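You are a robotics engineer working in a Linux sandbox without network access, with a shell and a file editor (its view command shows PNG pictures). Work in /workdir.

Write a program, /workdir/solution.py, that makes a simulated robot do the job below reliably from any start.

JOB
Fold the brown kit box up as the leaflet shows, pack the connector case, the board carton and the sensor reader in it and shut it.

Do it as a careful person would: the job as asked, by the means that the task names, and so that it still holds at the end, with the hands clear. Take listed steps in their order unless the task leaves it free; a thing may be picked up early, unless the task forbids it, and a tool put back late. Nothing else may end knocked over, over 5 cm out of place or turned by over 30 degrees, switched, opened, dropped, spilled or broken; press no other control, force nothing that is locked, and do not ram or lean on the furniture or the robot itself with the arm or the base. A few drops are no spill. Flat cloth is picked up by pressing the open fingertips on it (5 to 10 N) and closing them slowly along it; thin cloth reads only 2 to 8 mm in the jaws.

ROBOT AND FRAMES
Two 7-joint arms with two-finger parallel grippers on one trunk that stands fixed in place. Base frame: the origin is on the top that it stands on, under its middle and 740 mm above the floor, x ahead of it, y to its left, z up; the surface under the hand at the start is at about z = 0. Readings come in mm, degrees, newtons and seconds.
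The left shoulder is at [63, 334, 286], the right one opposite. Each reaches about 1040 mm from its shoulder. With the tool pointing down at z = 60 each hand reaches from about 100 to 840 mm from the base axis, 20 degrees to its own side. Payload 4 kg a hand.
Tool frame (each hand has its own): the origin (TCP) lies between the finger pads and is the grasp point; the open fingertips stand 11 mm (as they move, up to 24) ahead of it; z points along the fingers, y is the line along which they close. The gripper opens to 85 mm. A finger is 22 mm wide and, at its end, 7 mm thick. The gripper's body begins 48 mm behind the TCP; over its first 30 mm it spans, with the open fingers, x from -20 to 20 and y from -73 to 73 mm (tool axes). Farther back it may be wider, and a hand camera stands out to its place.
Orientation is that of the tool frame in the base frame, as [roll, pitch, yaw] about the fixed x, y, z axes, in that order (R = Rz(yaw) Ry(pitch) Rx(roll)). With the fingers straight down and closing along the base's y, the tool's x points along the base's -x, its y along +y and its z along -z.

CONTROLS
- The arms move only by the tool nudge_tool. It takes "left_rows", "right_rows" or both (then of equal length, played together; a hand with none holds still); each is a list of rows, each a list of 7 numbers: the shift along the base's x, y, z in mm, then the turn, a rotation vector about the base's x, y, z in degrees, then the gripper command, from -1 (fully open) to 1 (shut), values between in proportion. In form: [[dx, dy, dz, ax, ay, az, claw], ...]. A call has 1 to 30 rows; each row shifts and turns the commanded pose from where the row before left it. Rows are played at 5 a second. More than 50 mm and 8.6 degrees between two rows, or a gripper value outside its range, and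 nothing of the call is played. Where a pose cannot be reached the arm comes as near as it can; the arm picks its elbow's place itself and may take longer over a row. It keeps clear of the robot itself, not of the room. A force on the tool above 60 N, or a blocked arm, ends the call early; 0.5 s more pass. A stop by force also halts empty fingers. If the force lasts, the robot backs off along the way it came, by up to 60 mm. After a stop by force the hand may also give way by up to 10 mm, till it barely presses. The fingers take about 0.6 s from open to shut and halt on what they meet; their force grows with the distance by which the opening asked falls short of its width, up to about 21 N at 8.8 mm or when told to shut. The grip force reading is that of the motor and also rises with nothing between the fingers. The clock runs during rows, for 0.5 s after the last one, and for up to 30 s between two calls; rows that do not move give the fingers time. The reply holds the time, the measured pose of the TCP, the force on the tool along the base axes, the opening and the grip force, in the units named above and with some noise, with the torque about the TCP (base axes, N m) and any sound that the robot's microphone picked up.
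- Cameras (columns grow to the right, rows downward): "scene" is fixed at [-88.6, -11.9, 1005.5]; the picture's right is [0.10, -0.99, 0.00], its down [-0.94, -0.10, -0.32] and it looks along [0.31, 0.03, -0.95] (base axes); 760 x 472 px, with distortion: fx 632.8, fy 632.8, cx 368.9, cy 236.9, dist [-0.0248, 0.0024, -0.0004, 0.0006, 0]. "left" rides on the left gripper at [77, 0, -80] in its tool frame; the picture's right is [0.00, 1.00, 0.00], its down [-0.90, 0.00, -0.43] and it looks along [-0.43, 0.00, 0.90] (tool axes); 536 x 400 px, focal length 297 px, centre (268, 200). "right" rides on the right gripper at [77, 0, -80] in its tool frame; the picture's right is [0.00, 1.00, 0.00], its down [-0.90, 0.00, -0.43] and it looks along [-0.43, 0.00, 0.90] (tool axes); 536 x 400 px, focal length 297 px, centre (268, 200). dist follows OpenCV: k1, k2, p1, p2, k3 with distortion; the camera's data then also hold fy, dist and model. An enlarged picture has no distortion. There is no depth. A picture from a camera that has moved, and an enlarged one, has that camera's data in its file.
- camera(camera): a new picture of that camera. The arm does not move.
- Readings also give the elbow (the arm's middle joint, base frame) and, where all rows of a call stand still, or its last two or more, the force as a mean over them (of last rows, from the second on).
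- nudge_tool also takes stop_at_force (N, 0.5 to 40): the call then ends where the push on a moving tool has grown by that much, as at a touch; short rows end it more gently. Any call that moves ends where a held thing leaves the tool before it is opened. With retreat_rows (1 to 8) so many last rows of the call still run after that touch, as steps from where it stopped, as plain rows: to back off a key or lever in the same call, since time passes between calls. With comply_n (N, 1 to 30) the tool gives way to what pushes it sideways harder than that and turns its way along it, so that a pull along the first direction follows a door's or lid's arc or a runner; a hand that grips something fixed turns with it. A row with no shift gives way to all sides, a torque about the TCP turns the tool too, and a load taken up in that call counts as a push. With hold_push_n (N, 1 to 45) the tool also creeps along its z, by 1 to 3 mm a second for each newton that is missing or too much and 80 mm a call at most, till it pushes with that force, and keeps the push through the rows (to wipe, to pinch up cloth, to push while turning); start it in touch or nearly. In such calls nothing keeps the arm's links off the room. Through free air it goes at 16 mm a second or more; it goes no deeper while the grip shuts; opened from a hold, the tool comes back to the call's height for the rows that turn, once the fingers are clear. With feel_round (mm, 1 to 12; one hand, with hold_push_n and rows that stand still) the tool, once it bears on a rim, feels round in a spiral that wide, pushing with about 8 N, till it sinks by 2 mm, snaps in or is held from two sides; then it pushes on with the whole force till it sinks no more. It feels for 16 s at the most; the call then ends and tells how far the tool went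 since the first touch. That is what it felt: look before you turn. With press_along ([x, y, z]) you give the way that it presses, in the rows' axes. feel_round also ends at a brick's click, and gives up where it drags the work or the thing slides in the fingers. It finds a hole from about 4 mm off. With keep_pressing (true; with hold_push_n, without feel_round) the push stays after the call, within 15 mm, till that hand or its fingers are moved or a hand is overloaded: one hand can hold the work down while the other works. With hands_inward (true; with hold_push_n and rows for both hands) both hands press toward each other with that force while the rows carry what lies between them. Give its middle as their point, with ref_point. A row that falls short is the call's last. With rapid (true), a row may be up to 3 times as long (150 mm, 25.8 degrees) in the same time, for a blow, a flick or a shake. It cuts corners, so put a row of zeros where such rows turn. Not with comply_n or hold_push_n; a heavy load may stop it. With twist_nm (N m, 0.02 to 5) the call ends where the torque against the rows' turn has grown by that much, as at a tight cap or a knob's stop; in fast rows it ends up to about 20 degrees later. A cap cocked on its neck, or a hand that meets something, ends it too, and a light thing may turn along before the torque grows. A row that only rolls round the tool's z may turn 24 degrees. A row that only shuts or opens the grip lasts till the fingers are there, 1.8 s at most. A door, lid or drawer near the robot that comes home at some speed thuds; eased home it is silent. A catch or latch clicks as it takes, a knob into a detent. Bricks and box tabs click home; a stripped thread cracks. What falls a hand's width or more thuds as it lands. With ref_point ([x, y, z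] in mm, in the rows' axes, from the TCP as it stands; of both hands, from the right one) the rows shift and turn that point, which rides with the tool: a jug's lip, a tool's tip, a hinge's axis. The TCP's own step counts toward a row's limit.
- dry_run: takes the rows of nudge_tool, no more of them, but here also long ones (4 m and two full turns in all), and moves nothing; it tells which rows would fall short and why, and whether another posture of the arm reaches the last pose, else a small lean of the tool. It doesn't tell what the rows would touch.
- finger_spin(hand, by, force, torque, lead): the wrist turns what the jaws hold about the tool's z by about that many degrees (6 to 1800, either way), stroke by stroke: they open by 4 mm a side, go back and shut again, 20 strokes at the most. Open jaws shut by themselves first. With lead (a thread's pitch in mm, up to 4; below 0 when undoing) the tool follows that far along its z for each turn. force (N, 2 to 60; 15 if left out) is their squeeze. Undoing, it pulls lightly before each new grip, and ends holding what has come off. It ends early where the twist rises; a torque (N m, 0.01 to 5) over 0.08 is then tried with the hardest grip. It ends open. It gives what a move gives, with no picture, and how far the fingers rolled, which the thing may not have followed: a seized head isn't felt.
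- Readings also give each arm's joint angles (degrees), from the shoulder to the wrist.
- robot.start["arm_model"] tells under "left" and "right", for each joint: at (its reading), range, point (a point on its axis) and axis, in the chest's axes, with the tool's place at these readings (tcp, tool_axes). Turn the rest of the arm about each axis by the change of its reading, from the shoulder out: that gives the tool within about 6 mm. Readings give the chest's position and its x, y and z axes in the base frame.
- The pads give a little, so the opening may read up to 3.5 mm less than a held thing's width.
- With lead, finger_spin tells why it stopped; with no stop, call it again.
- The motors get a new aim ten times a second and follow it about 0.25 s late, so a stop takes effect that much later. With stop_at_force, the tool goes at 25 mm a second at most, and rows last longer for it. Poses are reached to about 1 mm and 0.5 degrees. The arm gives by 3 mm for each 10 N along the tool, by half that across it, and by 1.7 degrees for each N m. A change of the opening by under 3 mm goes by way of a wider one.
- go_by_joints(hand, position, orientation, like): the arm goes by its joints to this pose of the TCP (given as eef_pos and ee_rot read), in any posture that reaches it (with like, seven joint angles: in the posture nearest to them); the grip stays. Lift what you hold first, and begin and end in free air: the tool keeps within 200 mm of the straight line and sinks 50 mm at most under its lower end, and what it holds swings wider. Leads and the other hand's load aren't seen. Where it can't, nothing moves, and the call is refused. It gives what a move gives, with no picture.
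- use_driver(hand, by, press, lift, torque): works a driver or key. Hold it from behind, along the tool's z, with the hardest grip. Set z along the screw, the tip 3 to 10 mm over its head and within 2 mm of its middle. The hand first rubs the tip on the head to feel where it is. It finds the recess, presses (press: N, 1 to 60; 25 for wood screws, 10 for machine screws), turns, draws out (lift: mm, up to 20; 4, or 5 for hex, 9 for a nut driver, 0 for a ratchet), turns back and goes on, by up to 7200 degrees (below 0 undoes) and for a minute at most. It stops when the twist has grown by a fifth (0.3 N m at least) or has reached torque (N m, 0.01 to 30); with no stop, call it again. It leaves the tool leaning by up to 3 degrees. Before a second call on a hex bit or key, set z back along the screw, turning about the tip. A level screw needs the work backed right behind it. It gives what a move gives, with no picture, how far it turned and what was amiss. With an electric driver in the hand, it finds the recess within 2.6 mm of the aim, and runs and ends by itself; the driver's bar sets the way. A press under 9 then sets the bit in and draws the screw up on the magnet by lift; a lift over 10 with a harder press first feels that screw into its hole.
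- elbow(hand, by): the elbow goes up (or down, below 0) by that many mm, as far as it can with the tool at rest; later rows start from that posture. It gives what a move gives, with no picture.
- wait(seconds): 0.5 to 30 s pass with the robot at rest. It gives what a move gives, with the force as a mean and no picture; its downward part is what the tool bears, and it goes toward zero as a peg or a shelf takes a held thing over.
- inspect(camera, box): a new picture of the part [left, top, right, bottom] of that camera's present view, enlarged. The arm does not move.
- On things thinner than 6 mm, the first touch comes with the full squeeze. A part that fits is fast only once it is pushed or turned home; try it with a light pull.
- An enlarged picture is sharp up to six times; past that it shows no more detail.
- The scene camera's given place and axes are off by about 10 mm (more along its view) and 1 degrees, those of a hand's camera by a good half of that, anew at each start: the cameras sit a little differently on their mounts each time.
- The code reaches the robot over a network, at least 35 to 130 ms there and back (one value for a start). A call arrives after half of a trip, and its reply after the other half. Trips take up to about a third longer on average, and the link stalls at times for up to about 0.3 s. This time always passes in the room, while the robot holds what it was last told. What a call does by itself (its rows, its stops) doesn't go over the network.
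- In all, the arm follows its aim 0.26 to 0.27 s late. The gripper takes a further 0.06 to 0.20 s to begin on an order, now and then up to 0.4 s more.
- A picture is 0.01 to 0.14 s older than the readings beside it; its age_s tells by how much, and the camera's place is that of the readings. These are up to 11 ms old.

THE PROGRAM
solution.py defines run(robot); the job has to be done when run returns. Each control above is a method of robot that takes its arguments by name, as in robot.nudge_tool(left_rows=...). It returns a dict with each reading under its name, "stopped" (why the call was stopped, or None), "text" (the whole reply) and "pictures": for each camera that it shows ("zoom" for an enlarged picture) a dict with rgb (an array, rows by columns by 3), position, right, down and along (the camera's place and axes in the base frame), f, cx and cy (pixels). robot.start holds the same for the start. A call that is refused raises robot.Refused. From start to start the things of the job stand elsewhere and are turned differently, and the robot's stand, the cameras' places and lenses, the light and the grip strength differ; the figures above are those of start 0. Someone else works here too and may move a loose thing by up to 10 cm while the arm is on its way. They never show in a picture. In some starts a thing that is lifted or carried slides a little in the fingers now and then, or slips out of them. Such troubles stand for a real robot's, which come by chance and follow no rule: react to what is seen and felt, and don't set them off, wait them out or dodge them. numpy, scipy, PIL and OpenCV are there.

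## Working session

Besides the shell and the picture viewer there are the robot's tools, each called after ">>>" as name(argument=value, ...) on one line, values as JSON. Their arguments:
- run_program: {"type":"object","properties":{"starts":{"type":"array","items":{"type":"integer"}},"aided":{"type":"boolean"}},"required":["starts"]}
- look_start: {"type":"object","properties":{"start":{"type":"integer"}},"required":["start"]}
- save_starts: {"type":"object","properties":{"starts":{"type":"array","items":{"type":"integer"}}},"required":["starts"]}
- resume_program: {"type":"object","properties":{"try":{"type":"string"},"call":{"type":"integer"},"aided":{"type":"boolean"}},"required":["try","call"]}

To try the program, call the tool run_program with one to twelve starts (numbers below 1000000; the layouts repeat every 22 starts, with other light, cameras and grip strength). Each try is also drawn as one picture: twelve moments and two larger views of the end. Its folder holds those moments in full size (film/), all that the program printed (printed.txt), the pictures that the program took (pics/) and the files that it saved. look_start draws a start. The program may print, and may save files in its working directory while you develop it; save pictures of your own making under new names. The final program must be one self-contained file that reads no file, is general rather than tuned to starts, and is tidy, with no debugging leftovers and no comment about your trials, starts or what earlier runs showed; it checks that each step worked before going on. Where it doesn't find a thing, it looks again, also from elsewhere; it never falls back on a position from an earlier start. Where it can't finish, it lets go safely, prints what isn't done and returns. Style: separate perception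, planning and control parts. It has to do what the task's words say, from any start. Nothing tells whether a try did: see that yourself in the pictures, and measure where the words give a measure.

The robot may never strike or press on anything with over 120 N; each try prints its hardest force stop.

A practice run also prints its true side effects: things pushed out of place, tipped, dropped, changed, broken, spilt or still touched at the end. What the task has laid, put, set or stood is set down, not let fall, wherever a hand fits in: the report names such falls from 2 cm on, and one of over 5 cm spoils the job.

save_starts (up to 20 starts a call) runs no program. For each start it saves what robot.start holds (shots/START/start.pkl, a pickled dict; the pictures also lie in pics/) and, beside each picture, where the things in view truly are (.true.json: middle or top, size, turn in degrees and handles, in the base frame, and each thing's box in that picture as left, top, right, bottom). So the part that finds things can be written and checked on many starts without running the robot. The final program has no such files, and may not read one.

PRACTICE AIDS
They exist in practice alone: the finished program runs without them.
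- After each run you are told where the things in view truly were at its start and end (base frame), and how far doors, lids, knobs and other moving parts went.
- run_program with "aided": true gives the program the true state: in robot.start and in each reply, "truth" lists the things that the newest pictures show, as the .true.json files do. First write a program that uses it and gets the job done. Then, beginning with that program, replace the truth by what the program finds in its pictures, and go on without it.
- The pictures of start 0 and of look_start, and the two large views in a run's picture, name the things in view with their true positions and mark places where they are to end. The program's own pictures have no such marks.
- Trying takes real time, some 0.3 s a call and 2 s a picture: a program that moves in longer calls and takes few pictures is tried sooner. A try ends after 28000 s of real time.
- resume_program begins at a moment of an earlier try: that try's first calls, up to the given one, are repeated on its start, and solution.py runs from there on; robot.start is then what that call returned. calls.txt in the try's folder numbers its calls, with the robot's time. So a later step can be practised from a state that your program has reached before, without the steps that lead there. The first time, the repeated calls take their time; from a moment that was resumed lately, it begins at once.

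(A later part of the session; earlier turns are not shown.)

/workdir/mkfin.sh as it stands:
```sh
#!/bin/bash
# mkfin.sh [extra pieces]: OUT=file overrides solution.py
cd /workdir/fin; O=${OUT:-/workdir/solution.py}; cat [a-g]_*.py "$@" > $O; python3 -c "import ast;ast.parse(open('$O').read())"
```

```bash
cd /workdir; cat fin/x_dev.py fin/y_aided.py; cat dry.sh; cat off.py; cat mont.py; cat last.sh
```

```text
# ---- dev only ----
import os, sys, time, pickle, traceback
np.set_printoptions(precision=1, suppress=True, linewidth=200)
REAL = '/runs/' in os.getcwd()
_log = open('log.txt', 'w') if REAL else sys.stdout
_print = print
def print(*a, **k): _print(*a, **k, file=_log); _log.flush()
T0 = time.time(); I = lambda a: ' '.join('%d' % round(x) for x in a)
TN = {n: 'brown kit box ' + n.replace('far', 'right').replace('near', 'left').replace('wing', 'lid wing').replace('flap', 'lid flap') for n in PANELS}
AB = {n: ''.join(w[0] for w in n.split()) for n in PANELS}; AB.update({'front wall': 'FW', 'back wall': 'BW', 'wall top': 'WT', 'inner wall': 'IW', 'lid': 'L', 'flap': 'F'})
class D: truth = {}; n = 0; tag = ''; job = None; last = {}; worst = {}
def note(r):
    for t in r.get('truth') or []: D.truth[t['name']] = dict(t, n=D.n)
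def tframe(name): t = D.truth[name]; return Frame(*t['centre'][:2], t['yaw'])
def tangles(): return {n: D.truth[TN[n]]['now'] if TN[n] in D.truth else 0.0 for n in PANELS}
def changes():
    if 'brown kit box' not in D.truth: return ''
    now = {AB[n]: '%d' % round(a) for n, a in tangles().items()}
    for k, n in (('box', 'brown kit box'), *((n[:4], n) for n in ITEMS)):
        if n in D.truth: t = D.truth[n]; now[k] = '(%s y%d%s)' % (I(t['centre']), t['yaw'], ' t%d' % t['tilt'] if t['tilt'] else '')
    s = ' '.join('%s=%s' % kv for kv in now.items() if D.last.get(kv[0], '0') != kv[1]); D.last = now; return s
def why(room, rows, q, widths):
    q = dict(q); B = {h: room.arms[h].spheres(q[h], widths[h]) for h in HANDS}; worst = (1e9,); ws = (1e9,)
    def g(n, a, b):
        d = np.linalg.norm(a[:, None, :3] - b[None, :, :3], axis=2) - a[:, 3:] - b[:, 3]; k = np.unravel_index(d.argmin(), d.shape)
        return (round(d.min()), n, int(k[0]), int(k[1]))
    for i in range(len(next(iter(rows.values())))):
        for h, P in rows.items():
            a = room.arms[h]; q[h] = a.follow(q[h], P[i])
            if q[h] is None: return (-99, 'noik', h), (-99,)
            B[h] = a.spheres(q[h], P[i].w); s = np.minimum(q[h] - a.limits[:, 0], a.limits[:, 1] - q[h]); ws = min(ws, (round(s.min()), h[0] + 'j%d' % (s.argmin() + 1)))
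            worst = min(worst, g(h[0] + '-post', B[h], room.post), g(h[0] + '-col', B[h][:-13], a.column), g(h[0] + '-ocol', B[h], room.arms[other(h)].column),
                        (round((room.off_leaflet(B[h][:, :3]) - B[h][:, 3]).min()), h[0] + '-leaf'), (round(room.clearance(h, B[h])) + .5, h[0] + '-lamp'))
        worst = min(worst, g('l-r', B['left'], B['right']))
    return worst, ws
def site():
    return next(('%s:%d' % (f.name, f.lineno) for f in traceback.extract_stack()[::-1] if f.name not in
                 ('site', 'call', '_c', '_p', 'play', 'go', 'lift', 'press', 'swing', 'fly', 'view', 'views', '<listcomp>', 'hover', 'lower', '_v')), '')
_call, _play, _view = Rig.call, Rig.play, Rig.view
def _c(s, name, **k):
    r = _call(s, name, **k); D.n += 1; note(r)
    if not REAL or name == 'camera': return r
    known = ('time', 'left_', 'right_', 'chest', 'stops so far', 'right joints', 'left joints', 'hardest')
    extra = [l[:150].split('; the commanded')[0] for l in r['text'].split('\n') if l and not l.startswith(known)]
    F = ['%s F%s w%.0f z%.1f' % (h[0], I(s.force(h)), s.reply[h + '_width'], s.measured(h).p[2] - finger_length(s.measured(h).w)) for h in HANDS if np.linalg.norm(s.force(h)) > 2.5 or h + '_rows' in k]
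    print('  #%d t%.0f %s%s' % (D.n, r['time'], site(), ' J' if name == 'go_by_joints' else ''), *F, changes(), *extra)
    return r
def _p(s, rows, **o):
    c, k = why(s.room, rows, s.joints(), s.widths())
    if c[0] < 1 or k[0] < 0.5: print('  !', D.tag, site(), *c, '|', *k)
    _play(s, rows, **o)
def _v(s, hand):
    if not REAL: s.call('camera', camera=hand); return None
    r = s.call('camera', camera=hand); p = r['pictures'][hand]; sg = D.job.sight
    pickle.dump(dict(pic=p, cam=hand, tag=D.tag, site=site(), n=D.n, q=s.joints(), pose={h: tuple(s.measured(h)) for h in HANDS}, truth=dict(D.truth),
                     mounts=sg.mounts, colours=sg.colours, angles=dict(sg.angles), box=sg.box and (*sg.box.centre[:2], sg.box.yaw)), open('shot%03d.pkl' % D.n, 'wb'))
    return View(hand, p, s.room.body(s.joints(), s.widths()))
Rig.call, Rig.play, Rig.view = _c, _p, _v
_attempt, _init = Job.attempt, Job.__init__
def _a(s, motion, *a):
    D.tag = motion.__name__ + ''.join(' ' + x for x in a if isinstance(x, str))
    print('>', D.tag, '#%d t%.0f real %.0f' % (D.n, s.rig.reply['time'], time.time() - T0)) if REAL else 0; ok = _attempt(s, motion, *a)
    if not REAL and ok: s.rig.robot.effect(motion, a, s)
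    return ok
def _i(s, robot):
    if 'arm_model' not in robot.start: robot.start['arm_model'] = pickle.load(open('/workdir/shots/6/start.pkl', 'rb'))['arm_model']
    _init(s, robot); D.job = s; note(robot.start)
Job.attempt, Job.__init__ = _a, _i
_move = move_item
def move_item(rig, grip, stages):
    print('  move', *grip, 'z%d n%d' % (max(x.z for x in stages), len(stages)), I(stages[0].frame.centre[:2]), '>', I(stages[-1].frame.centre[:2])); _move(rig, grip, stages)
    if not REAL: rig.robot.moved(stages)
def use_truth(s, *a):
    s.box, s.angles = tframe('brown kit box'), tangles()
    s.items.update({n: tframe(n) for n in ITEMS if n in D.truth})
Sight.follow = use_truth
Sight.follow_item = lambda s, views, name: s.items.update({name: tframe(name)})
Sight.has_moved = lambda s, views: s.box.apart(tframe('brown kit box'), 100) > 6
if not REAL:
    Sight.adjusted = lambda s, v: v; Sight.survey = use_truth
    def find_leaflet(v): t = D.truth['box leaflet']; return Frame(*(np.array(t['centre']) - 93.5 * heading(t['yaw'] + 90))[:2], t['yaw'] + 90), 1
    def find_bench_end(v): return D.job.rig.robot.end
_run = run
def run(robot):
    try: _run(robot)
    except Exception: print(traceback.format_exc()[-900:])
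    print('END #%d t%.0f real %.0f' % (D.n, D.job.rig.reply['time'], time.time() - T0), *(['%s=%d' % (AB[n], round(a)) for n, a in tangles().items()] if REAL else []))
#!/bin/bash
cd /workdir; OUT=/tmp/dry.py ./mkfin.sh x_dev.py y_aided.py || exit; export OMP_NUM_THREADS=1 OPENBLAS_NUM_THREADS=1
A=("$@"); H=$(( (${#A[@]}+1)/2 ))
python3 fake.py "${A[@]:0:$H}" > /tmp/a.txt 2>&1 & python3 fake.py "${A[@]:$H}" > /tmp/b.txt 2>&1; wait
cat /tmp/a.txt /tmp/b.txt | grep -v " do:1" | sed 's/^ *//; s/\.0 / /; s/move left/L/; s/move right/R/; s/Trying again: //; s/ real.*//' | uniq | paste -sd';' | sed 's/;=====/\n==/g' | cut -c1-${W:-600}
"""offline helpers"""
import pickle,glob,json,time,sys,os,numpy as np,cv2
np.set_printoptions(precision=1,suppress=True,linewidth=200)
G={}; exec(compile(''.join(open('/workdir/fin/'+f).read() for f in sorted(os.listdir('/workdir/fin')) if f[0] in 'abcd' and f.endswith('.py')),'fin','exec'),G); globals().update({k:v for k,v in G.items() if not k.startswith('__')})
from lay import things
st=pickle.load(open('/workdir/shots/6/start.pkl','rb'))
ROOM=Room(st); ARMS=ROOM.arms
def view(f):
    s=pickle.load(open(f,'rb')); body=np.vstack([ARMS[h].spheres(s['q'][h],s['pose'][h][2]) for h in HANDS]+[ARMS[h].column for h in HANDS]+[ROOM.post])
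    v=View(s['cam'],s['pic'],body); v.s=s; return v
FLAT={n:0.0 for n in PANELS}
def draw(v,shape,scale=2):
    im=cv2.resize(np.clip(v.rgb[...,::-1],0,255).astype(np.uint8),None,fx=scale,fy=scale,interpolation=cv2.INTER_CUBIC)
    i,p,n=shape.silhouette(v)
    for a in p: cv2.circle(im,tuple(np.int32(a*scale*16-8).tolist()),16,(0,0,255),-1,shift=4)
    return im
import sys,cv2,numpy as np,glob
# usage: mont.py cols width files...
cols=int(sys.argv[1]); W=int(sys.argv[2]); fs=[f for a in sys.argv[3:] for f in sorted(glob.glob(a))]
ims=[]
for f in fs:
    im=cv2.imread(f); im=cv2.resize(im,(W,int(im.shape[0]*W/im.shape[1])),interpolation=cv2.INTER_AREA if W<im.shape[1] else cv2.INTER_CUBIC)
    cv2.putText(im,f.split('/')[-1][:-4],(3,14),0,0.5,(0,255,255),1); ims.append(im)
H=max(i.shape[0] for i in ims)
ims=[np.vstack([i,np.zeros((H-i.shape[0],W,3),np.uint8)]) for i in ims]
while len(ims)%cols: ims.append(np.zeros_like(ims[0]))
cv2.imwrite('/workdir/v/a.png',np.vstack([np.hstack(ims[k:k+cols]) for k in range(0,len(ims),cols)]))
#!/bin/bash
cd /workdir; d=$(ls -d runs/* | tail -1); echo $d; cut -c1-${2:-200} $d/log.txt; ls $d/pics/*.png >/dev/null 2>&1 && python3 mont.py ${1:-3} 480 $(ls $d/pics/*.png | tail -n +2 | tail -6); date
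```

```bash
cd /workdir; ./mkfin.sh x_dev.py y_aided.py; wc -l solution.py
```

```text
1702 solution.py
```

>>> run_program(starts=[6,1,7,9,0,17], aided=true)

```text
start 6: the program ran to its end; ended at 929 s after 455 calls; force stops 0; side effects: none; picture: runs/053_start6/film.png
truly, at the start (base frame, mm): brown kit box middle [146.0, 22.0, 2.0], turned -80.0 degrees; connector case middle [3.0, 176.0, 9.0], turned -16.0 degrees; brown kit box inside top [147.0, 22.0, 3.0], turned -80.0 degrees; board carton middle [238.0, 309.0, 9.0], turned 127.0 degrees; sensor reader middle [267.0, -304.0, 9.0], turned -68.0 degrees; box leaflet middle [483.0, -78.0, 133.0], turned -97.0 degrees; brown kit box right lid wing middle [308.0, -38.0, 2.0], turned to 0.0 degrees (shut 90.0, open 0.0); brown kit box lid flap middle [357.0, 57.0, 2.0], turned to 0.0 degrees (shut 90.0, open 0.0); brown kit box lid middle [291.0, 46.0, 2.0], turned to -0.0 degrees (shut 90.0, open 0.0); brown kit box right back ear middle [236.0, -60.0, 2.0], turned to 0.0 degrees (shut 90.0, open 0.0); brown kit box back wall middle [221.0, 35.0, 2.0], turned to -0.0 degrees (shut 90.0, open 0.0); brown kit box left lid wing middle [279.0, 132.0, 2.0], turned to 0.0 degrees (shut 90.0, open 0.0); brown kit box right side middle [162.0, -73.0, 2.0], turned to 0.0 degrees (shut 90.0, open 0.0); hub hood middle [245.0, 725.0, 40.0], turned -90.0 degrees; brown kit box left back ear middle [204.0, 129.0, 2.0], turned to 0.0 degrees (shut 90.0, open 0.0)
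truly, at the end (base frame, mm): brown kit box middle [240.0, -75.0, 2.0], turned -1.0 degrees; brown kit box inside top [240.0, -73.0, 3.0], turned -1.0 degrees; brown kit box wall top middle [240.0, -128.0, 41.0], turned to 79.8 degrees (shut 90.0, open 0.0); brown kit box lid flap middle [240.0, -120.0, 30.0], turned to 87.7 degrees (shut 90.0, open 0.0); brown kit box back wall middle [241.0, -17.0, 21.0], turned to 86.4 degrees (shut 90.0, open 0.0); brown kit box front wall middle [239.0, -131.0, 21.0], turned to 89.3 degrees (shut 90.0, open 0.0); brown kit box inner wall middle [240.0, -124.0, 23.0], turned to 99.0 degrees (shut 90.0, open 0.0); brown kit box lid middle [240.0, -67.0, 43.0], turned to 90.9 degrees (shut 90.0, open 0.0); brown kit box right front ear middle [292.0, -128.0, 21.0], turned to 89.5 degrees (shut 90.0, open 0.0); brown kit box right back ear middle [295.0, -22.0, 21.0], turned to 89.2 degrees (shut 90.0, open 0.0); brown kit box left lid wing middle [168.0, -69.0, 29.0], turned to 88.4 degrees (shut 90.0, open 0.0); brown kit box right lid wing middle [313.0, -71.0, 29.0], turned to 88.4 degrees (shut 90.0, open 0.0); brown kit box left side middle [163.0, -74.0, 21.0], turned to 88.5 degrees (shut 90.0, open 0.0); brown kit box right side middle [317.0, -75.0, 21.0], turned to 89.1 degrees (shut 90.0, open 0.0); box leaflet middle [486.0, -78.0, 133.0], turned -98.0 degrees
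truly, parts that move: brown kit box right lid wing turns from 90 (shut) to 0 (open) degrees: 0 at the start, 0 to 164 on the way, 88.4 at the end; brown kit box lid flap turns from 90 (shut) to 0 (open) degrees: 0 at the start, 0 to 109.6 on the way, 87.7 at the end; brown kit box lid turns from 90 (shut) to 0 (open) degrees: -0 at the start, -0.2 to 91 on the way, 90.9 at the end; brown kit box right back ear turns from 90 (shut) to 0 (open) degrees: 0 at the start, -78.8 to 154.8 on the way, 89.2 at the end; brown kit box back wall turns from 90 (shut) to 0 (open) degrees: -0 at the start, -0.2 to 90.7 on the way, 86.4 at the end; brown kit box left lid wing turns from 90 (shut) to 0 (open) degrees: 0 at the start, 0 to 165.7 on the way, 88.4 at the end; brown kit box right side turns from 90 (shut) to 0 (open) degrees: 0 at the start, 0 to 160.9 on the way, 89.1 at the end; brown kit box left back ear turns from 90 (shut) to 0 (open) degrees: 0 at the start, -77.3 to 151.1 on the way, 89.1 at the end

start 1: the program ran to its end; ended at 957 s after 489 calls; force stops 0; side effects: none; picture: runs/053_start1/film.png
truly, at the start (base frame, mm): brown kit box middle [78.0, 160.0, 2.0], turned -125.0 degrees; connector case middle [178.0, 377.0, 9.0], turned 160.0 degrees; brown kit box inside top [79.0, 159.0, 3.0], turned -125.0 degrees; board carton middle [300.0, 427.0, 9.0], turned -144.0 degrees; sensor reader middle [112.0, -118.0, 9.0], turned -5.0 degrees; box leaflet middle [488.0, 164.0, 133.0], turned -92.0 degrees; brown kit box lid flap middle [253.0, 36.0, 2.0], turned to 0.0 degrees (shut 90.0, open 0.0); brown kit box left lid wing middle [250.0, 144.0, 2.0], turned to 0.0 degrees (shut 90.0, open 0.0); brown kit box lid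 middle [198.0, 75.0, 2.0], turned to -0.0 degrees (shut 90.0, open 0.0); brown kit box right lid wing middle [151.0, 3.0, 2.0], turned to 0.0 degrees (shut 90.0, open 0.0); brown kit box left back ear middle [195.0, 194.0, 2.0], turned to 0.0 degrees (shut 90.0, open 0.0); brown kit box back wall middle [140.0, 116.0, 2.0], turned to -0.0 degrees (shut 90.0, open 0.0); hub hood middle [245.0, 825.0, 40.0], turned -90.0 degrees; brown kit box right back ear middle [85.0, 38.0, 2.0], turned to 0.0 degrees (shut 90.0, open 0.0); brown kit box left side middle [133.0, 238.0, 2.0], turned to 0.0 degrees (shut 90.0, open 0.0); brown kit box right side middle [23.0, 81.0, 2.0], turned to 0.0 degrees (shut 90.0, open 0.0)
truly, at the end (base frame, mm): brown kit box middle [241.0, -75.0, 2.0], turned 0.0 degrees; brown kit box inside top [241.0, -74.0, 3.0], turned 0.0 degrees; brown kit box wall top middle [241.0, -129.0, 41.0], turned to 80.5 degrees (shut 90.0, open 0.0); brown kit box lid flap middle [241.0, -121.0, 30.0], turned to 87.7 degrees (shut 90.0, open 0.0); brown kit box back wall middle [242.0, -18.0, 21.0], turned to 86.5 degrees (shut 90.0, open 0.0); brown kit box front wall middle [241.0, -132.0, 21.0], turned to 89.3 degrees (shut 90.0, open 0.0); brown kit box inner wall middle [241.0, -125.0, 22.0], turned to 98.3 degrees (shut 90.0, open 0.0); brown kit box lid middle [241.0, -68.0, 43.0], turned to 90.9 degrees (shut 90.0, open 0.0); brown kit box right front ear middle [294.0, -129.0, 22.0], turned to 89.5 degrees (shut 90.0, open 0.0); brown kit box right back ear middle [296.0, -22.0, 21.0], turned to 89.2 degrees (shut 90.0, open 0.0); brown kit box left lid wing middle [169.0, -70.0, 29.0], turned to 88.8 degrees (shut 90.0, open 0.0); brown kit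 box right lid wing middle [314.0, -72.0, 29.0], turned to 88.7 degrees (shut 90.0, open 0.0); brown kit box right side middle [318.0, -76.0, 21.0], turned to 88.6 degrees (shut 90.0, open 0.0); brown kit box left side middle [164.0, -75.0, 21.0], turned to 88.6 degrees (shut 90.0, open 0.0); box leaflet middle [495.0, 170.0, 133.0], turned -91.0 degrees
truly, parts that move: brown kit box lid flap turns from 90 (shut) to 0 (open) degrees: 0 at the start, 0 to 108.1 on the way, 87.7 at the end; brown kit box left lid wing turns from 90 (shut) to 0 (open) degrees: 0 at the start, 0 to 164.3 on the way, 88.8 at the end; brown kit box lid turns from 90 (shut) to 0 (open) degrees: -0 at the start, -0 to 90.9 on the way, 90.9 at the end; brown kit box right lid wing turns from 90 (shut) to 0 (open) degrees: 0 at the start, 0 to 164.8 on the way, 88.7 at the end; brown kit box left back ear turns from 90 (shut) to 0 (open) degrees: 0 at the start, -77.5 to 154.1 on the way, 89.2 at the end; brown kit box back wall turns from 90 (shut) to 0 (open) degrees: -0 at the start, -0.2 to 90.7 on the way, 86.5 at the end; brown kit box right back ear turns from 90 (shut) to 0 (open) degrees: 0 at the start, -78.1 to 155.7 on the way, 89.2 at the end; brown kit box left side turns from 90 (shut) to 0 (open) degrees: 0 at the start, 0 to 160.4 on the way, 88.6 at the end

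start 7: the program ran to its end; ended at 140 s after 53 calls; force stops 0; side effects: none; picture: runs/053_start7/film.png
truly, at the start (base frame, mm): brown kit box middle [167.0, 18.0, 2.0], turned -2.0 degrees; connector case middle [320.0, 218.0, 9.0], turned -154.0 degrees; brown kit box inside top [167.0, 19.0, 3.0], turned -2.0 degrees; board carton middle [239.0, 339.0, 9.0], turned 129.0 degrees; sensor reader middle [242.0, -243.0, 9.0], turned 148.0 degrees; box leaflet middle [514.0, 119.0, 133.0], turned -92.0 degrees; brown kit box right side middle [263.0, 14.0, 2.0], turned to 0.0 degrees (shut 90.0, open 0.0); brown kit box right front ear middle [260.0, -63.0, 2.0], turned to -0.0 degrees (shut 90.0, open 0.0); brown kit box right back ear middle [266.0, 89.0, 2.0], turned to 0.0 degrees (shut 90.0, open 0.0); brown kit box right lid wing middle [259.0, 164.0, 2.0], turned to 0.0 degrees (shut 90.0, open 0.0); brown kit box front wall middle [164.0, -59.0, 2.0], turned to -0.0 degrees (shut 90.0, open 0.0); brown kit box wall top middle [163.0, -81.0, 2.0], turned to -0.0 degrees (shut 90.0, open 0.0); brown kit box back wall middle [170.0, 94.0, 2.0], turned to -0.0 degrees (shut 90.0, open 0.0); brown kit box inner wall middle [162.0, -104.0, 2.0], turned to 0.0 degrees (shut 90.0, open 0.0); brown kit box lid middle [173.0, 165.0, 2.0], turned to -0.0 degrees (shut 90.0, open 0.0); brown kit box left side middle [71.0, 21.0, 2.0], turned to 0.0 degrees (shut 90.0, open 0.0)
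truly, at the end (base frame, mm): brown kit box middle [167.0, 18.0, 2.0], turned -2.0 degrees; connector case middle [321.0, 278.0, 9.0], turned -90.0 degrees; brown kit box inside top [167.0, 19.0, 3.0], turned -2.0 degrees; board carton middle [320.0, 354.0, 9.0], turned 90.0 degrees; sensor reader middle [326.0, -245.0, 9.0], turned 90.0 degrees; brown kit box right front ear middle [260.0, -63.0, 2.0], turned to -0.0 degrees (shut 90.0, open 0.0); brown kit box inner wall middle [162.0, -104.0, 2.0], turned to 0.0 degrees (shut 90.0, open 0.0); brown kit box wall top middle [163.0, -81.0, 2.0], turned to -0.0 degrees (shut 90.0, open 0.0); brown kit box lid flap middle [175.0, 231.0, 2.0], turned to 0.0 degrees (shut 90.0, open 0.0); brown kit box right lid wing middle [259.0, 164.0, 2.0], turned to 0.0 degrees (shut 90.0, open 0.0); brown kit box front wall middle [164.0, -59.0, 2.0], turned to -0.0 degrees (shut 90.0, open 0.0); brown kit box lid middle [173.0, 165.0, 2.0], turned to -0.0 degrees (shut 90.0, open 0.0); brown kit box right side middle [263.0, 14.0, 2.0], turned to 0.0 degrees (shut 90.0, open 0.0); brown kit box right back ear middle [266.0, 89.0, 2.0], turned to 0.0 degrees (shut 90.0, open 0.0); box leaflet middle [514.0, 119.0, 133.0], turned -92.0 degrees; brown kit box back wall middle [170.0, 94.0, 2.0], turned to -0.0 degrees (shut 90.0, open 0.0)
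truly, parts that move: brown kit box right side turns from 90 (shut) to 0 (open) degrees: 0 at the start, 0 to 0 on the way, 0 at the end; brown kit box right front ear turns from 90 (shut) to 0 (open) degrees: -0 at the start, -0 to -0 on the way, -0 at the end; brown kit box right back ear turns from 90 (shut) to 0 (open) degrees: 0 at the start, 0 to 0 on the way, 0 at the end; brown kit box right lid wing turns from 90 (shut) to 0 (open) degrees: 0 at the start, 0 to 0 on the way, 0 at the end; brown kit box front wall turns from 90 (shut) to 0 (open) degrees: -0 at the start, -0 to -0 on the way, -0 at the end; brown kit box wall top turns from 90 (shut) to 0 (open) degrees: -0 at the start, -0 to -0 on the way, -0 at the end; brown kit box back wall turns from 90 (shut) to 0 (open) degrees: -0 at the start, -0 to -0 on the way, -0 at the end; brown kit box inner wall turns from 90 (shut) to 0 (open) degrees: 0 at the start, 0 to 0 on the way, 0 at the end

start 9: the program ran to its end; ended at 558 s after 282 calls; force stops 0; side effects: none; picture: runs/053_start9/film.png
truly, at the start (base frame, mm): brown kit box middle [147.0, 15.0, 2.0], turned -106.0 degrees; connector case middle [65.0, 210.0, 9.0], turned -24.0 degrees; brown kit box inside top [149.0, 14.0, 3.0], turned -106.0 degrees; board carton middle [283.0, 220.0, 9.0], turned 156.0 degrees; sensor reader middle [23.0, -122.0, 9.0], turned 32.0 degrees; box leaflet middle [498.0, 42.0, 133.0], turned -94.0 degrees; brown kit box lid flap middle [352.0, -46.0, 2.0], turned to 0.0 degrees (shut 90.0, open 0.0); brown kit box left lid wing middle [315.0, 55.0, 2.0], turned to 0.0 degrees (shut 90.0, open 0.0); brown kit box lid middle [289.0, -27.0, 2.0], turned to -0.0 degrees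 (shut 90.0, open 0.0); brown kit box left back ear middle [247.0, 85.0, 2.0], turned to 0.0 degrees (shut 90.0, open 0.0); brown kit box back wall middle [221.0, -7.0, 2.0], turned to -0.0 degrees (shut 90.0, open 0.0); brown kit box right lid wing middle [267.0, -110.0, 2.0], turned to 0.0 degrees (shut 90.0, open 0.0); brown kit box right back ear middle [193.0, -98.0, 2.0], turned to 0.0 degrees (shut 90.0, open 0.0); brown kit box left side middle [175.0, 107.0, 2.0], turned to 0.0 degrees (shut 90.0, open 0.0); brown kit box right side middle [120.0, -77.0, 2.0], turned to 0.0 degrees (shut 90.0, open 0.0); brown kit box left front ear middle [100.0, 129.0, 2.0], turned to -0.0 degrees (shut 90.0, open 0.0)
truly, at the end (base frame, mm): brown kit box middle [299.0, -125.0, 2.0], turned 6.0 degrees; connector case middle [323.0, 356.0, 9.0], turned -90.0 degrees; board carton middle [322.0, 277.0, 9.0], turned 89.0 degrees; sensor reader middle [240.0, 286.0, 9.0], turned -90.0 degrees; brown kit box lid flap middle [276.0, 88.0, 2.0], turned to 0.1 degrees (shut 90.0, open 0.0); brown kit box lid middle [283.0, 22.0, 2.0], turned to 0.1 degrees (shut 90.0, open 0.0); brown kit box left lid wing middle [198.0, 15.0, 2.0], turned to 0.8 degrees (shut 90.0, open 0.0); brown kit box right lid wing middle [369.0, 33.0, 2.0], turned to 0.3 degrees (shut 90.0, open 0.0); box leaflet middle [505.0, 45.0, 133.0], turned -95.0 degrees; brown kit box back wall middle [291.0, -49.0, 2.0], turned to -0.1 degrees (shut 90.0, open 0.0); brown kit box left back ear middle [237.0, -74.0, 22.0], turned to 80.1 degrees (shut 90.0, open 0.0); brown kit box right back ear middle [349.0, -62.0, 22.0], turned to 81.3 degrees (shut 90.0, open 0.0); brown kit box left side middle [222.0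, -133.0, 21.0], turned to 86.1 degrees (shut 90.0, open 0.0); aerial rest middle [60.0, 655.0, 7.0], turned -90.0 degrees
truly, parts that move: brown kit box lid flap turns from 90 (shut) to 0 (open) degrees: 0 at the start, 0 to 0.1 on the way, 0.1 at the end; brown kit box left lid wing turns from 90 (shut) to 0 (open) degrees: 0 at the start, 0 to 1 on the way, 0.8 at the end; brown kit box lid turns from 90 (shut) to 0 (open) degrees: -0 at the start, -0.3 to 1 on the way, 0.1 at the end; brown kit box left back ear turns from 90 (shut) to 0 (open) degrees: 0 at the start, -78.4 to 154.3 on the way, 80.1 at the end; brown kit box back wall turns from 90 (shut) to 0 (open) degrees: -0 at the start, -1.2 to 1 on the way, -0.1 at the end; brown kit box right lid wing turns from 90 (shut) to 0 (open) degrees: 0 at the start, 0 to 0.3 on the way, 0.3 at the end; brown kit box right back ear turns from 90 (shut) to 0 (open) degrees: 0 at the start, -77.7 to 156.7 on the way, 81.3 at the end; brown kit box left side turns from 90 (shut) to 0 (open) degrees: 0 at the start, 0 to 160.8 on the way, 86.1 at the end

start 0: the program ran to its end; ended at 482 s after 243 calls; force stops 0; side effects: none; picture: runs/053_start0/film.png
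truly, at the start (base frame, mm): brown kit box middle [152.0, -25.0, 2.0], turned -60.0 degrees; connector case middle [272.0, 316.0, 9.0], turned -127.0 degrees; brown kit box inside top [154.0, -24.0, 3.0], turned -60.0 degrees; board carton middle [183.0, 201.0, 9.0], turned 22.0 degrees; sensor reader middle [236.0, -201.0, 9.0], turned -159.0 degrees; box leaflet middle [518.0, -38.0, 133.0], turned -89.0 degrees; brown kit box right lid wing middle [325.0, -24.0, 2.0], turned to 0.0 degrees (shut 90.0, open 0.0); brown kit box right back ear middle [266.0, -70.0, 2.0], turned to 0.0 degrees (shut 90.0, open 0.0); brown kit box lid flap middle [337.0, 82.0, 2.0], turned to 0.0 degrees (shut 90.0, open 0.0); brown kit box lid middle [280.0, 49.0, 2.0], turned to -0.0 degrees (shut 90.0, open 0.0); brown kit box back wall middle [218.0, 13.0, 2.0], turned to -0.0 degrees (shut 90.0, open 0.0); brown kit box right side middle [201.0, -108.0, 2.0], turned to 0.0 degrees (shut 90.0, open 0.0); brown kit box left lid wing middle [239.0, 124.0, 2.0], turned to 0.0 degrees (shut 90.0, open 0.0); brown kit box left back ear middle [170.0, 96.0, 2.0], turned to 0.0 degrees (shut 90.0, open 0.0); brown kit box right front ear middle [134.0, -147.0, 2.0], turned to -0.0 degrees (shut 90.0, open 0.0); brown kit box left side middle [104.0, 58.0, 2.0], turned to 0.0 degrees (shut 90.0, open 0.0)
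truly, at the end (base frame, mm): brown kit box middle [231.0, -94.0, 2.0], turned -1.0 degrees; connector case middle [323.0, 278.0, 9.0], turned -90.0 degrees; brown kit box inside top [231.0, -93.0, 3.0], turned -1.0 degrees; board carton middle [320.0, 356.0, 9.0], turned 90.0 degrees; sensor reader middle [325.0, -245.0, 9.0], turned -90.0 degrees; brown kit box inner wall middle [230.0, -158.0, 50.0], turned to 33.2 degrees (shut 90.0, open 0.0); brown kit box wall top middle [230.0, -174.0, 35.0], turned to 57.1 degrees (shut 90.0, open 0.0); brown kit box front wall middle [230.0, -163.0, 17.0], turned to 50.8 degrees (shut 90.0, open 0.0); brown kit box right front ear middle [283.0, -150.0, 22.0], turned to 85.2 degrees (shut 90.0, open 0.0); brown kit box left front ear middle [177.0, -149.0, 22.0], turned to 84.5 degrees (shut 90.0, open 0.0); brown kit box lid middle [233.0, 53.0, 2.0], turned to 0.2 degrees (shut 90.0, open 0.0); brown kit box lid flap middle [234.0, 120.0, 2.0], turned to 0.1 degrees (shut 90.0, open 0.0); brown kit box right side middle [308.0, -95.0, 21.0], turned to 88.1 degrees (shut 90.0, open 0.0); brown kit box left side middle [154.0, -93.0, 21.0], turned to 87.2 degrees (shut 90.0, open 0.0); brown kit box right back ear middle [287.0, -39.0, 22.0], turned to 82.8 degrees (shut 90.0, open 0.0); brown kit box right lid wing middle [319.0, 54.0, 2.0], turned to 0.2 degrees (shut 90.0, open 0.0)
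truly, parts that move: brown kit box right lid wing turns from 90 (shut) to 0 (open) degrees: 0 at the start, 0 to 0.2 on the way, 0.2 at the end; brown kit box right back ear turns from 90 (shut) to 0 (open) degrees: 0 at the start, -77.4 to 159.2 on the way, 82.8 at the end; brown kit box lid flap turns from 90 (shut) to 0 (open) degrees: 0 at the start, 0 to 0.1 on the way, 0.1 at the end; brown kit box lid turns from 90 (shut) to 0 (open) degrees: -0 at the start, -0.3 to 0.8 on the way, 0.2 at the end; brown kit box back wall turns from 90 (shut) to 0 (open) degrees: -0 at the start, -0.2 to 1.2 on the way, 1.2 at the end; brown kit box right side turns from 90 (shut) to 0 (open) degrees: 0 at the start, 0 to 160.4 on the way, 88.1 at the end; brown kit box left lid wing turns from 90 (shut) to 0 (open) degrees: 0 at the start, 0 to 0.3 on the way, 0.3 at the end; brown kit box left back ear turns from 90 (shut) to 0 (open) degrees: 0 at the start, -78.5 to 155.5 on the way, 81.3 at the end

start 17: the program ran to its end; ended at 750 s after 384 calls; force stops 0; side effects: none; picture: runs/053_start17/film.png
truly, at the start (base frame, mm): brown kit box middle [176.0, -1.0, 2.0], turned -98.0 degrees; connector case middle [243.0, 218.0, 9.0], turned -1.0 degrees; brown kit box inside top [178.0, -1.0, 3.0], turned -98.0 degrees; board carton middle [123.0, 188.0, 9.0], turned 168.0 degrees; sensor reader middle [52.0, -188.0, 9.0], turned 93.0 degrees; box leaflet middle [512.0, 126.0, 133.0], turned -89.0 degrees; brown kit box lid flap middle [388.0, -32.0, 2.0], turned to 0.0 degrees (shut 90.0, open 0.0); brown kit box lid middle [322.0, -22.0, 2.0], turned to -0.0 degrees (shut 90.0, open 0.0); brown kit box right lid wing middle [312.0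, -108.0, 2.0], turned to 0.0 degrees (shut 90.0, open 0.0); brown kit box left lid wing middle [337.0, 63.0, 2.0], turned to 0.0 degrees (shut 90.0, open 0.0); brown kit box back wall middle [252.0, -12.0, 2.0], turned to -0.0 degrees (shut 90.0, open 0.0); brown kit box right back ear middle [237.0, -107.0, 2.0], turned to 0.0 degrees (shut 90.0, open 0.0); brown kit box left back ear middle [265.0, 83.0, 2.0], turned to 0.0 degrees (shut 90.0, open 0.0); brown kit box right side middle [163.0, -96.0, 2.0], turned to 0.0 degrees (shut 90.0, open 0.0); brown kit box left side middle [190.0, 94.0, 2.0], turned to 0.0 degrees (shut 90.0, open 0.0); brown kit box front wall middle [101.0, 10.0, 2.0], turned to -0.0 degrees (shut 90.0, open 0.0)
truly, at the end (base frame, mm): brown kit box middle [233.0, -34.0, 2.0], turned 1.0 degrees; brown kit box inside top [233.0, -32.0, 3.0], turned 1.0 degrees; board carton middle [320.0, 355.0, 9.0], turned -90.0 degrees; sensor reader middle [324.0, -245.0, 9.0], turned 90.0 degrees; brown kit box inner wall middle [234.0, -108.0, 50.0], turned to 25.7 degrees (shut 90.0, open 0.0); brown kit box wall top middle [235.0, -119.0, 31.0], turned to 58.6 degrees (shut 90.0, open 0.0); brown kit box front wall middle [234.0, -105.0, 14.0], turned to 41.1 degrees (shut 90.0, open 0.0); brown kit box left front ear middle [181.0, -90.0, 22.0], turned to 84.4 degrees (shut 90.0, open 0.0); brown kit box right front ear middle [287.0, -88.0, 22.0], turned to 85.0 degrees (shut 90.0, open 0.0); brown kit box right back ear middle [288.0, 23.0, 22.0], turned to 82.0 degrees (shut 90.0, open 0.0); brown kit box left back ear middle [177.0, 22.0, 22.0], turned to 81.3 degrees (shut 90.0, open 0.0); brown kit box left side middle [156.0, -35.0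, 21.0], turned to 87.4 degrees (shut 90.0, open 0.0); brown kit box lid middle [231.0, 113.0, 2.0], turned to 0.0 degrees (shut 90.0, open 0.0); brown kit box right side middle [311.0, -33.0, 21.0], turned to 87.1 degrees (shut 90.0, open 0.0); brown kit box back wall middle [232.0, 42.0, 2.0], turned to -0.1 degrees (shut 90.0, open 0.0); brown kit box right lid wing middle [317.0, 117.0, 2.0], turned to 0.1 degrees (shut 90.0, open 0.0)
truly, parts that move: brown kit box lid flap turns from 90 (shut) to 0 (open) degrees: 0 at the start, 0 to 0.1 on the way, 0.1 at the end; brown kit box lid turns from 90 (shut) to 0 (open) degrees: -0 at the start, -0 to 0.9 on the way, 0 at the end; brown kit box right lid wing turns from 90 (shut) to 0 (open) degrees: 0 at the start, 0 to 0.2 on the way, 0.1 at the end; brown kit box left lid wing turns from 90 (shut) to 0 (open) degrees: 0 at the start, 0 to 1 on the way, 0.5 at the end; brown kit box back wall turns from 90 (shut) to 0 (open) degrees: -0 at the start, -0.3 to 1.2 on the way, -0.1 at the end; brown kit box right back ear turns from 90 (shut) to 0 (open) degrees: 0 at the start, -78.2 to 157.8 on the way, 82 at the end; brown kit box left back ear turns from 90 (shut) to 0 (open) degrees: 0 at the start, -78.3 to 156.1 on the way, 81.3 at the end; brown kit box right side turns from 90 (shut) to 0 (open) degrees: 0 at the start, 0 to 160.8 on the way, 87.1 at the end
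```

```bash
cd /workdir; for s in 6 1 7 9 0 17; do echo == $s; grep -v '^  #\|^> \|^  move' runs/053_start$s/log.txt | cut -c1-220 | uniq | head -30; done
```

```text
== 6
  !  do:1588 -10.5 r-lamp | 18 lj7
Trying again: the item is not in the fingers
END #455 t928 real 1708 b=0 FW=89 WT=80 IW=99 BW=86 L=91 F=88 fs=89 fw=88 fbe=89 ffe=90 ns=88 nw=88 nbe=89 nfe=90
== 1
  ! motion look:1452 0.5 r-lamp | 5 rj4
Trying again: no free way for the hands
  ! shut shut:1389 -10.5 r-lamp | 5 rj4
  ! shut shut:1399 -7.5 r-lamp | 4 rj4
  ! shut look:1452 -7.5 r-lamp | 6 rj4
END #489 t957 real 1870 b=0 FW=89 WT=80 IW=98 BW=86 L=91 F=88 fs=89 fw=89 fbe=89 ffe=90 ns=89 nw=89 nbe=89 nfe=90
== 7
  ! motion move_item:1416 -16.5 r-lamp | 20 rj4
Trying again: stopped in row 4 (right hand): the arm was blocked; the commanded pose is now the measured one
  ! motion withdraw:1474 -45.5 r-lamp | 21 rj4
Not done: stopped in row 2 (right hand): the arm was blocked (forearm on something outside); the commanded pose is now the measured one
  ! motion withdraw:1474 -45.5 r-lamp | 21 rj4
ob.withdraw()
    ~~~~~~~~~~~~^^
  File "solution.py", line 1474, in withdraw
    rig.lift(*low, by=50)
    ~~~~~~~~^^^^^^^^^^^^^
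  File "solution.py", line 1116, in lift
    self.go({hand: [raised(self.aim[hand], 9), raised(self.aim[hand], by)] for hand in hands}, 20)
    ~~~~~~~^^^^^^^^^^^^^^^^^^^^^^^^^^^^^^^^^^^^^^^^^^^^^^^^^^^^^^^^^^^^^^^^^^^^^^^^^^^^^^^^^^^^^^^
  File "solution.py", line 1055, in go
    self.play({hand: poses + poses[-1:] * settle for hand, poses in rows.items()}, **options)
    ~~~~~~~~~^^^^^^^^^^^^^^^^^^^^^^^^^^^^^^^^^^^^^^^^^^^^^^^^^^^^^^^^^^^^^^^^^^^^^^^^^^^^^^^^
  File "solution.py", line 1666, in _p
    _play(s, rows, **o)
    ~~~~~^^^^^^^^^^^^^^
  File "solution.py", line 1071, in play
    raise Fault(reply["stopped"] or "a pose was out of reach")
<run_path>.Fault: stopped in row 3 (right hand): the arm was blocked; the commanded pose is now the measured one

END #53 t140 real 239 b=0 FW=0 WT=0 IW=0 BW=0 L=0 F=0 fs=0 fw=0 fbe=0 ffe=0 ns=0 nw=0 nbe=0 nfe=0
== 9
  ! motion motion:1513 0.5 r-lamp | 16 lj4
Trying again: stopped in row 4 (right hand): the force on the tool changed by as much as was asked; the commanded pose now lies on the row's line, as far along as the tool got
Trying again: no free way for the hands
  ! slide withdraw:1474 -5 l-r 2 18 | 50 rj6
Not done: no free way for the hands
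  ! slide withdraw:1474 -28 l-r 2 2 | 43 rj6
END #282 t558 real 1159 b=0 FW=16 WT=60 IW=38 BW=0 L=0 F=0 fs=86 fw=0 fbe=81 ffe=82 ns=86 nw=1 nbe=80 nfe=82
== 0
Not done: an item is in the way and out of reach
END #243 t482 real 944 b=0 FW=51 WT=57 IW=33 BW=1 L=0 F=0 fs=88 fw=0 fbe=83 ffe=85 ns=87 nw=0 nbe=81 nfe=84
== 17
  !  do:1588 -10.5 r-lamp | 27 lj6
Not done: not folded: front wall, inner wall
  ! roll_front withdraw:1471 -37.5 r-lamp | -4 rj4
  ! roll_front withdraw:1471 13.5 r-lamp | 0 rj4
END #384 t750 real 1451 b=0 FW=41 WT=59 IW=26 BW=0 L=0 F=0 fs=87 fw=0 fbe=82 ffe=85 ns=87 nw=0 nbe=81 nfe=84
```

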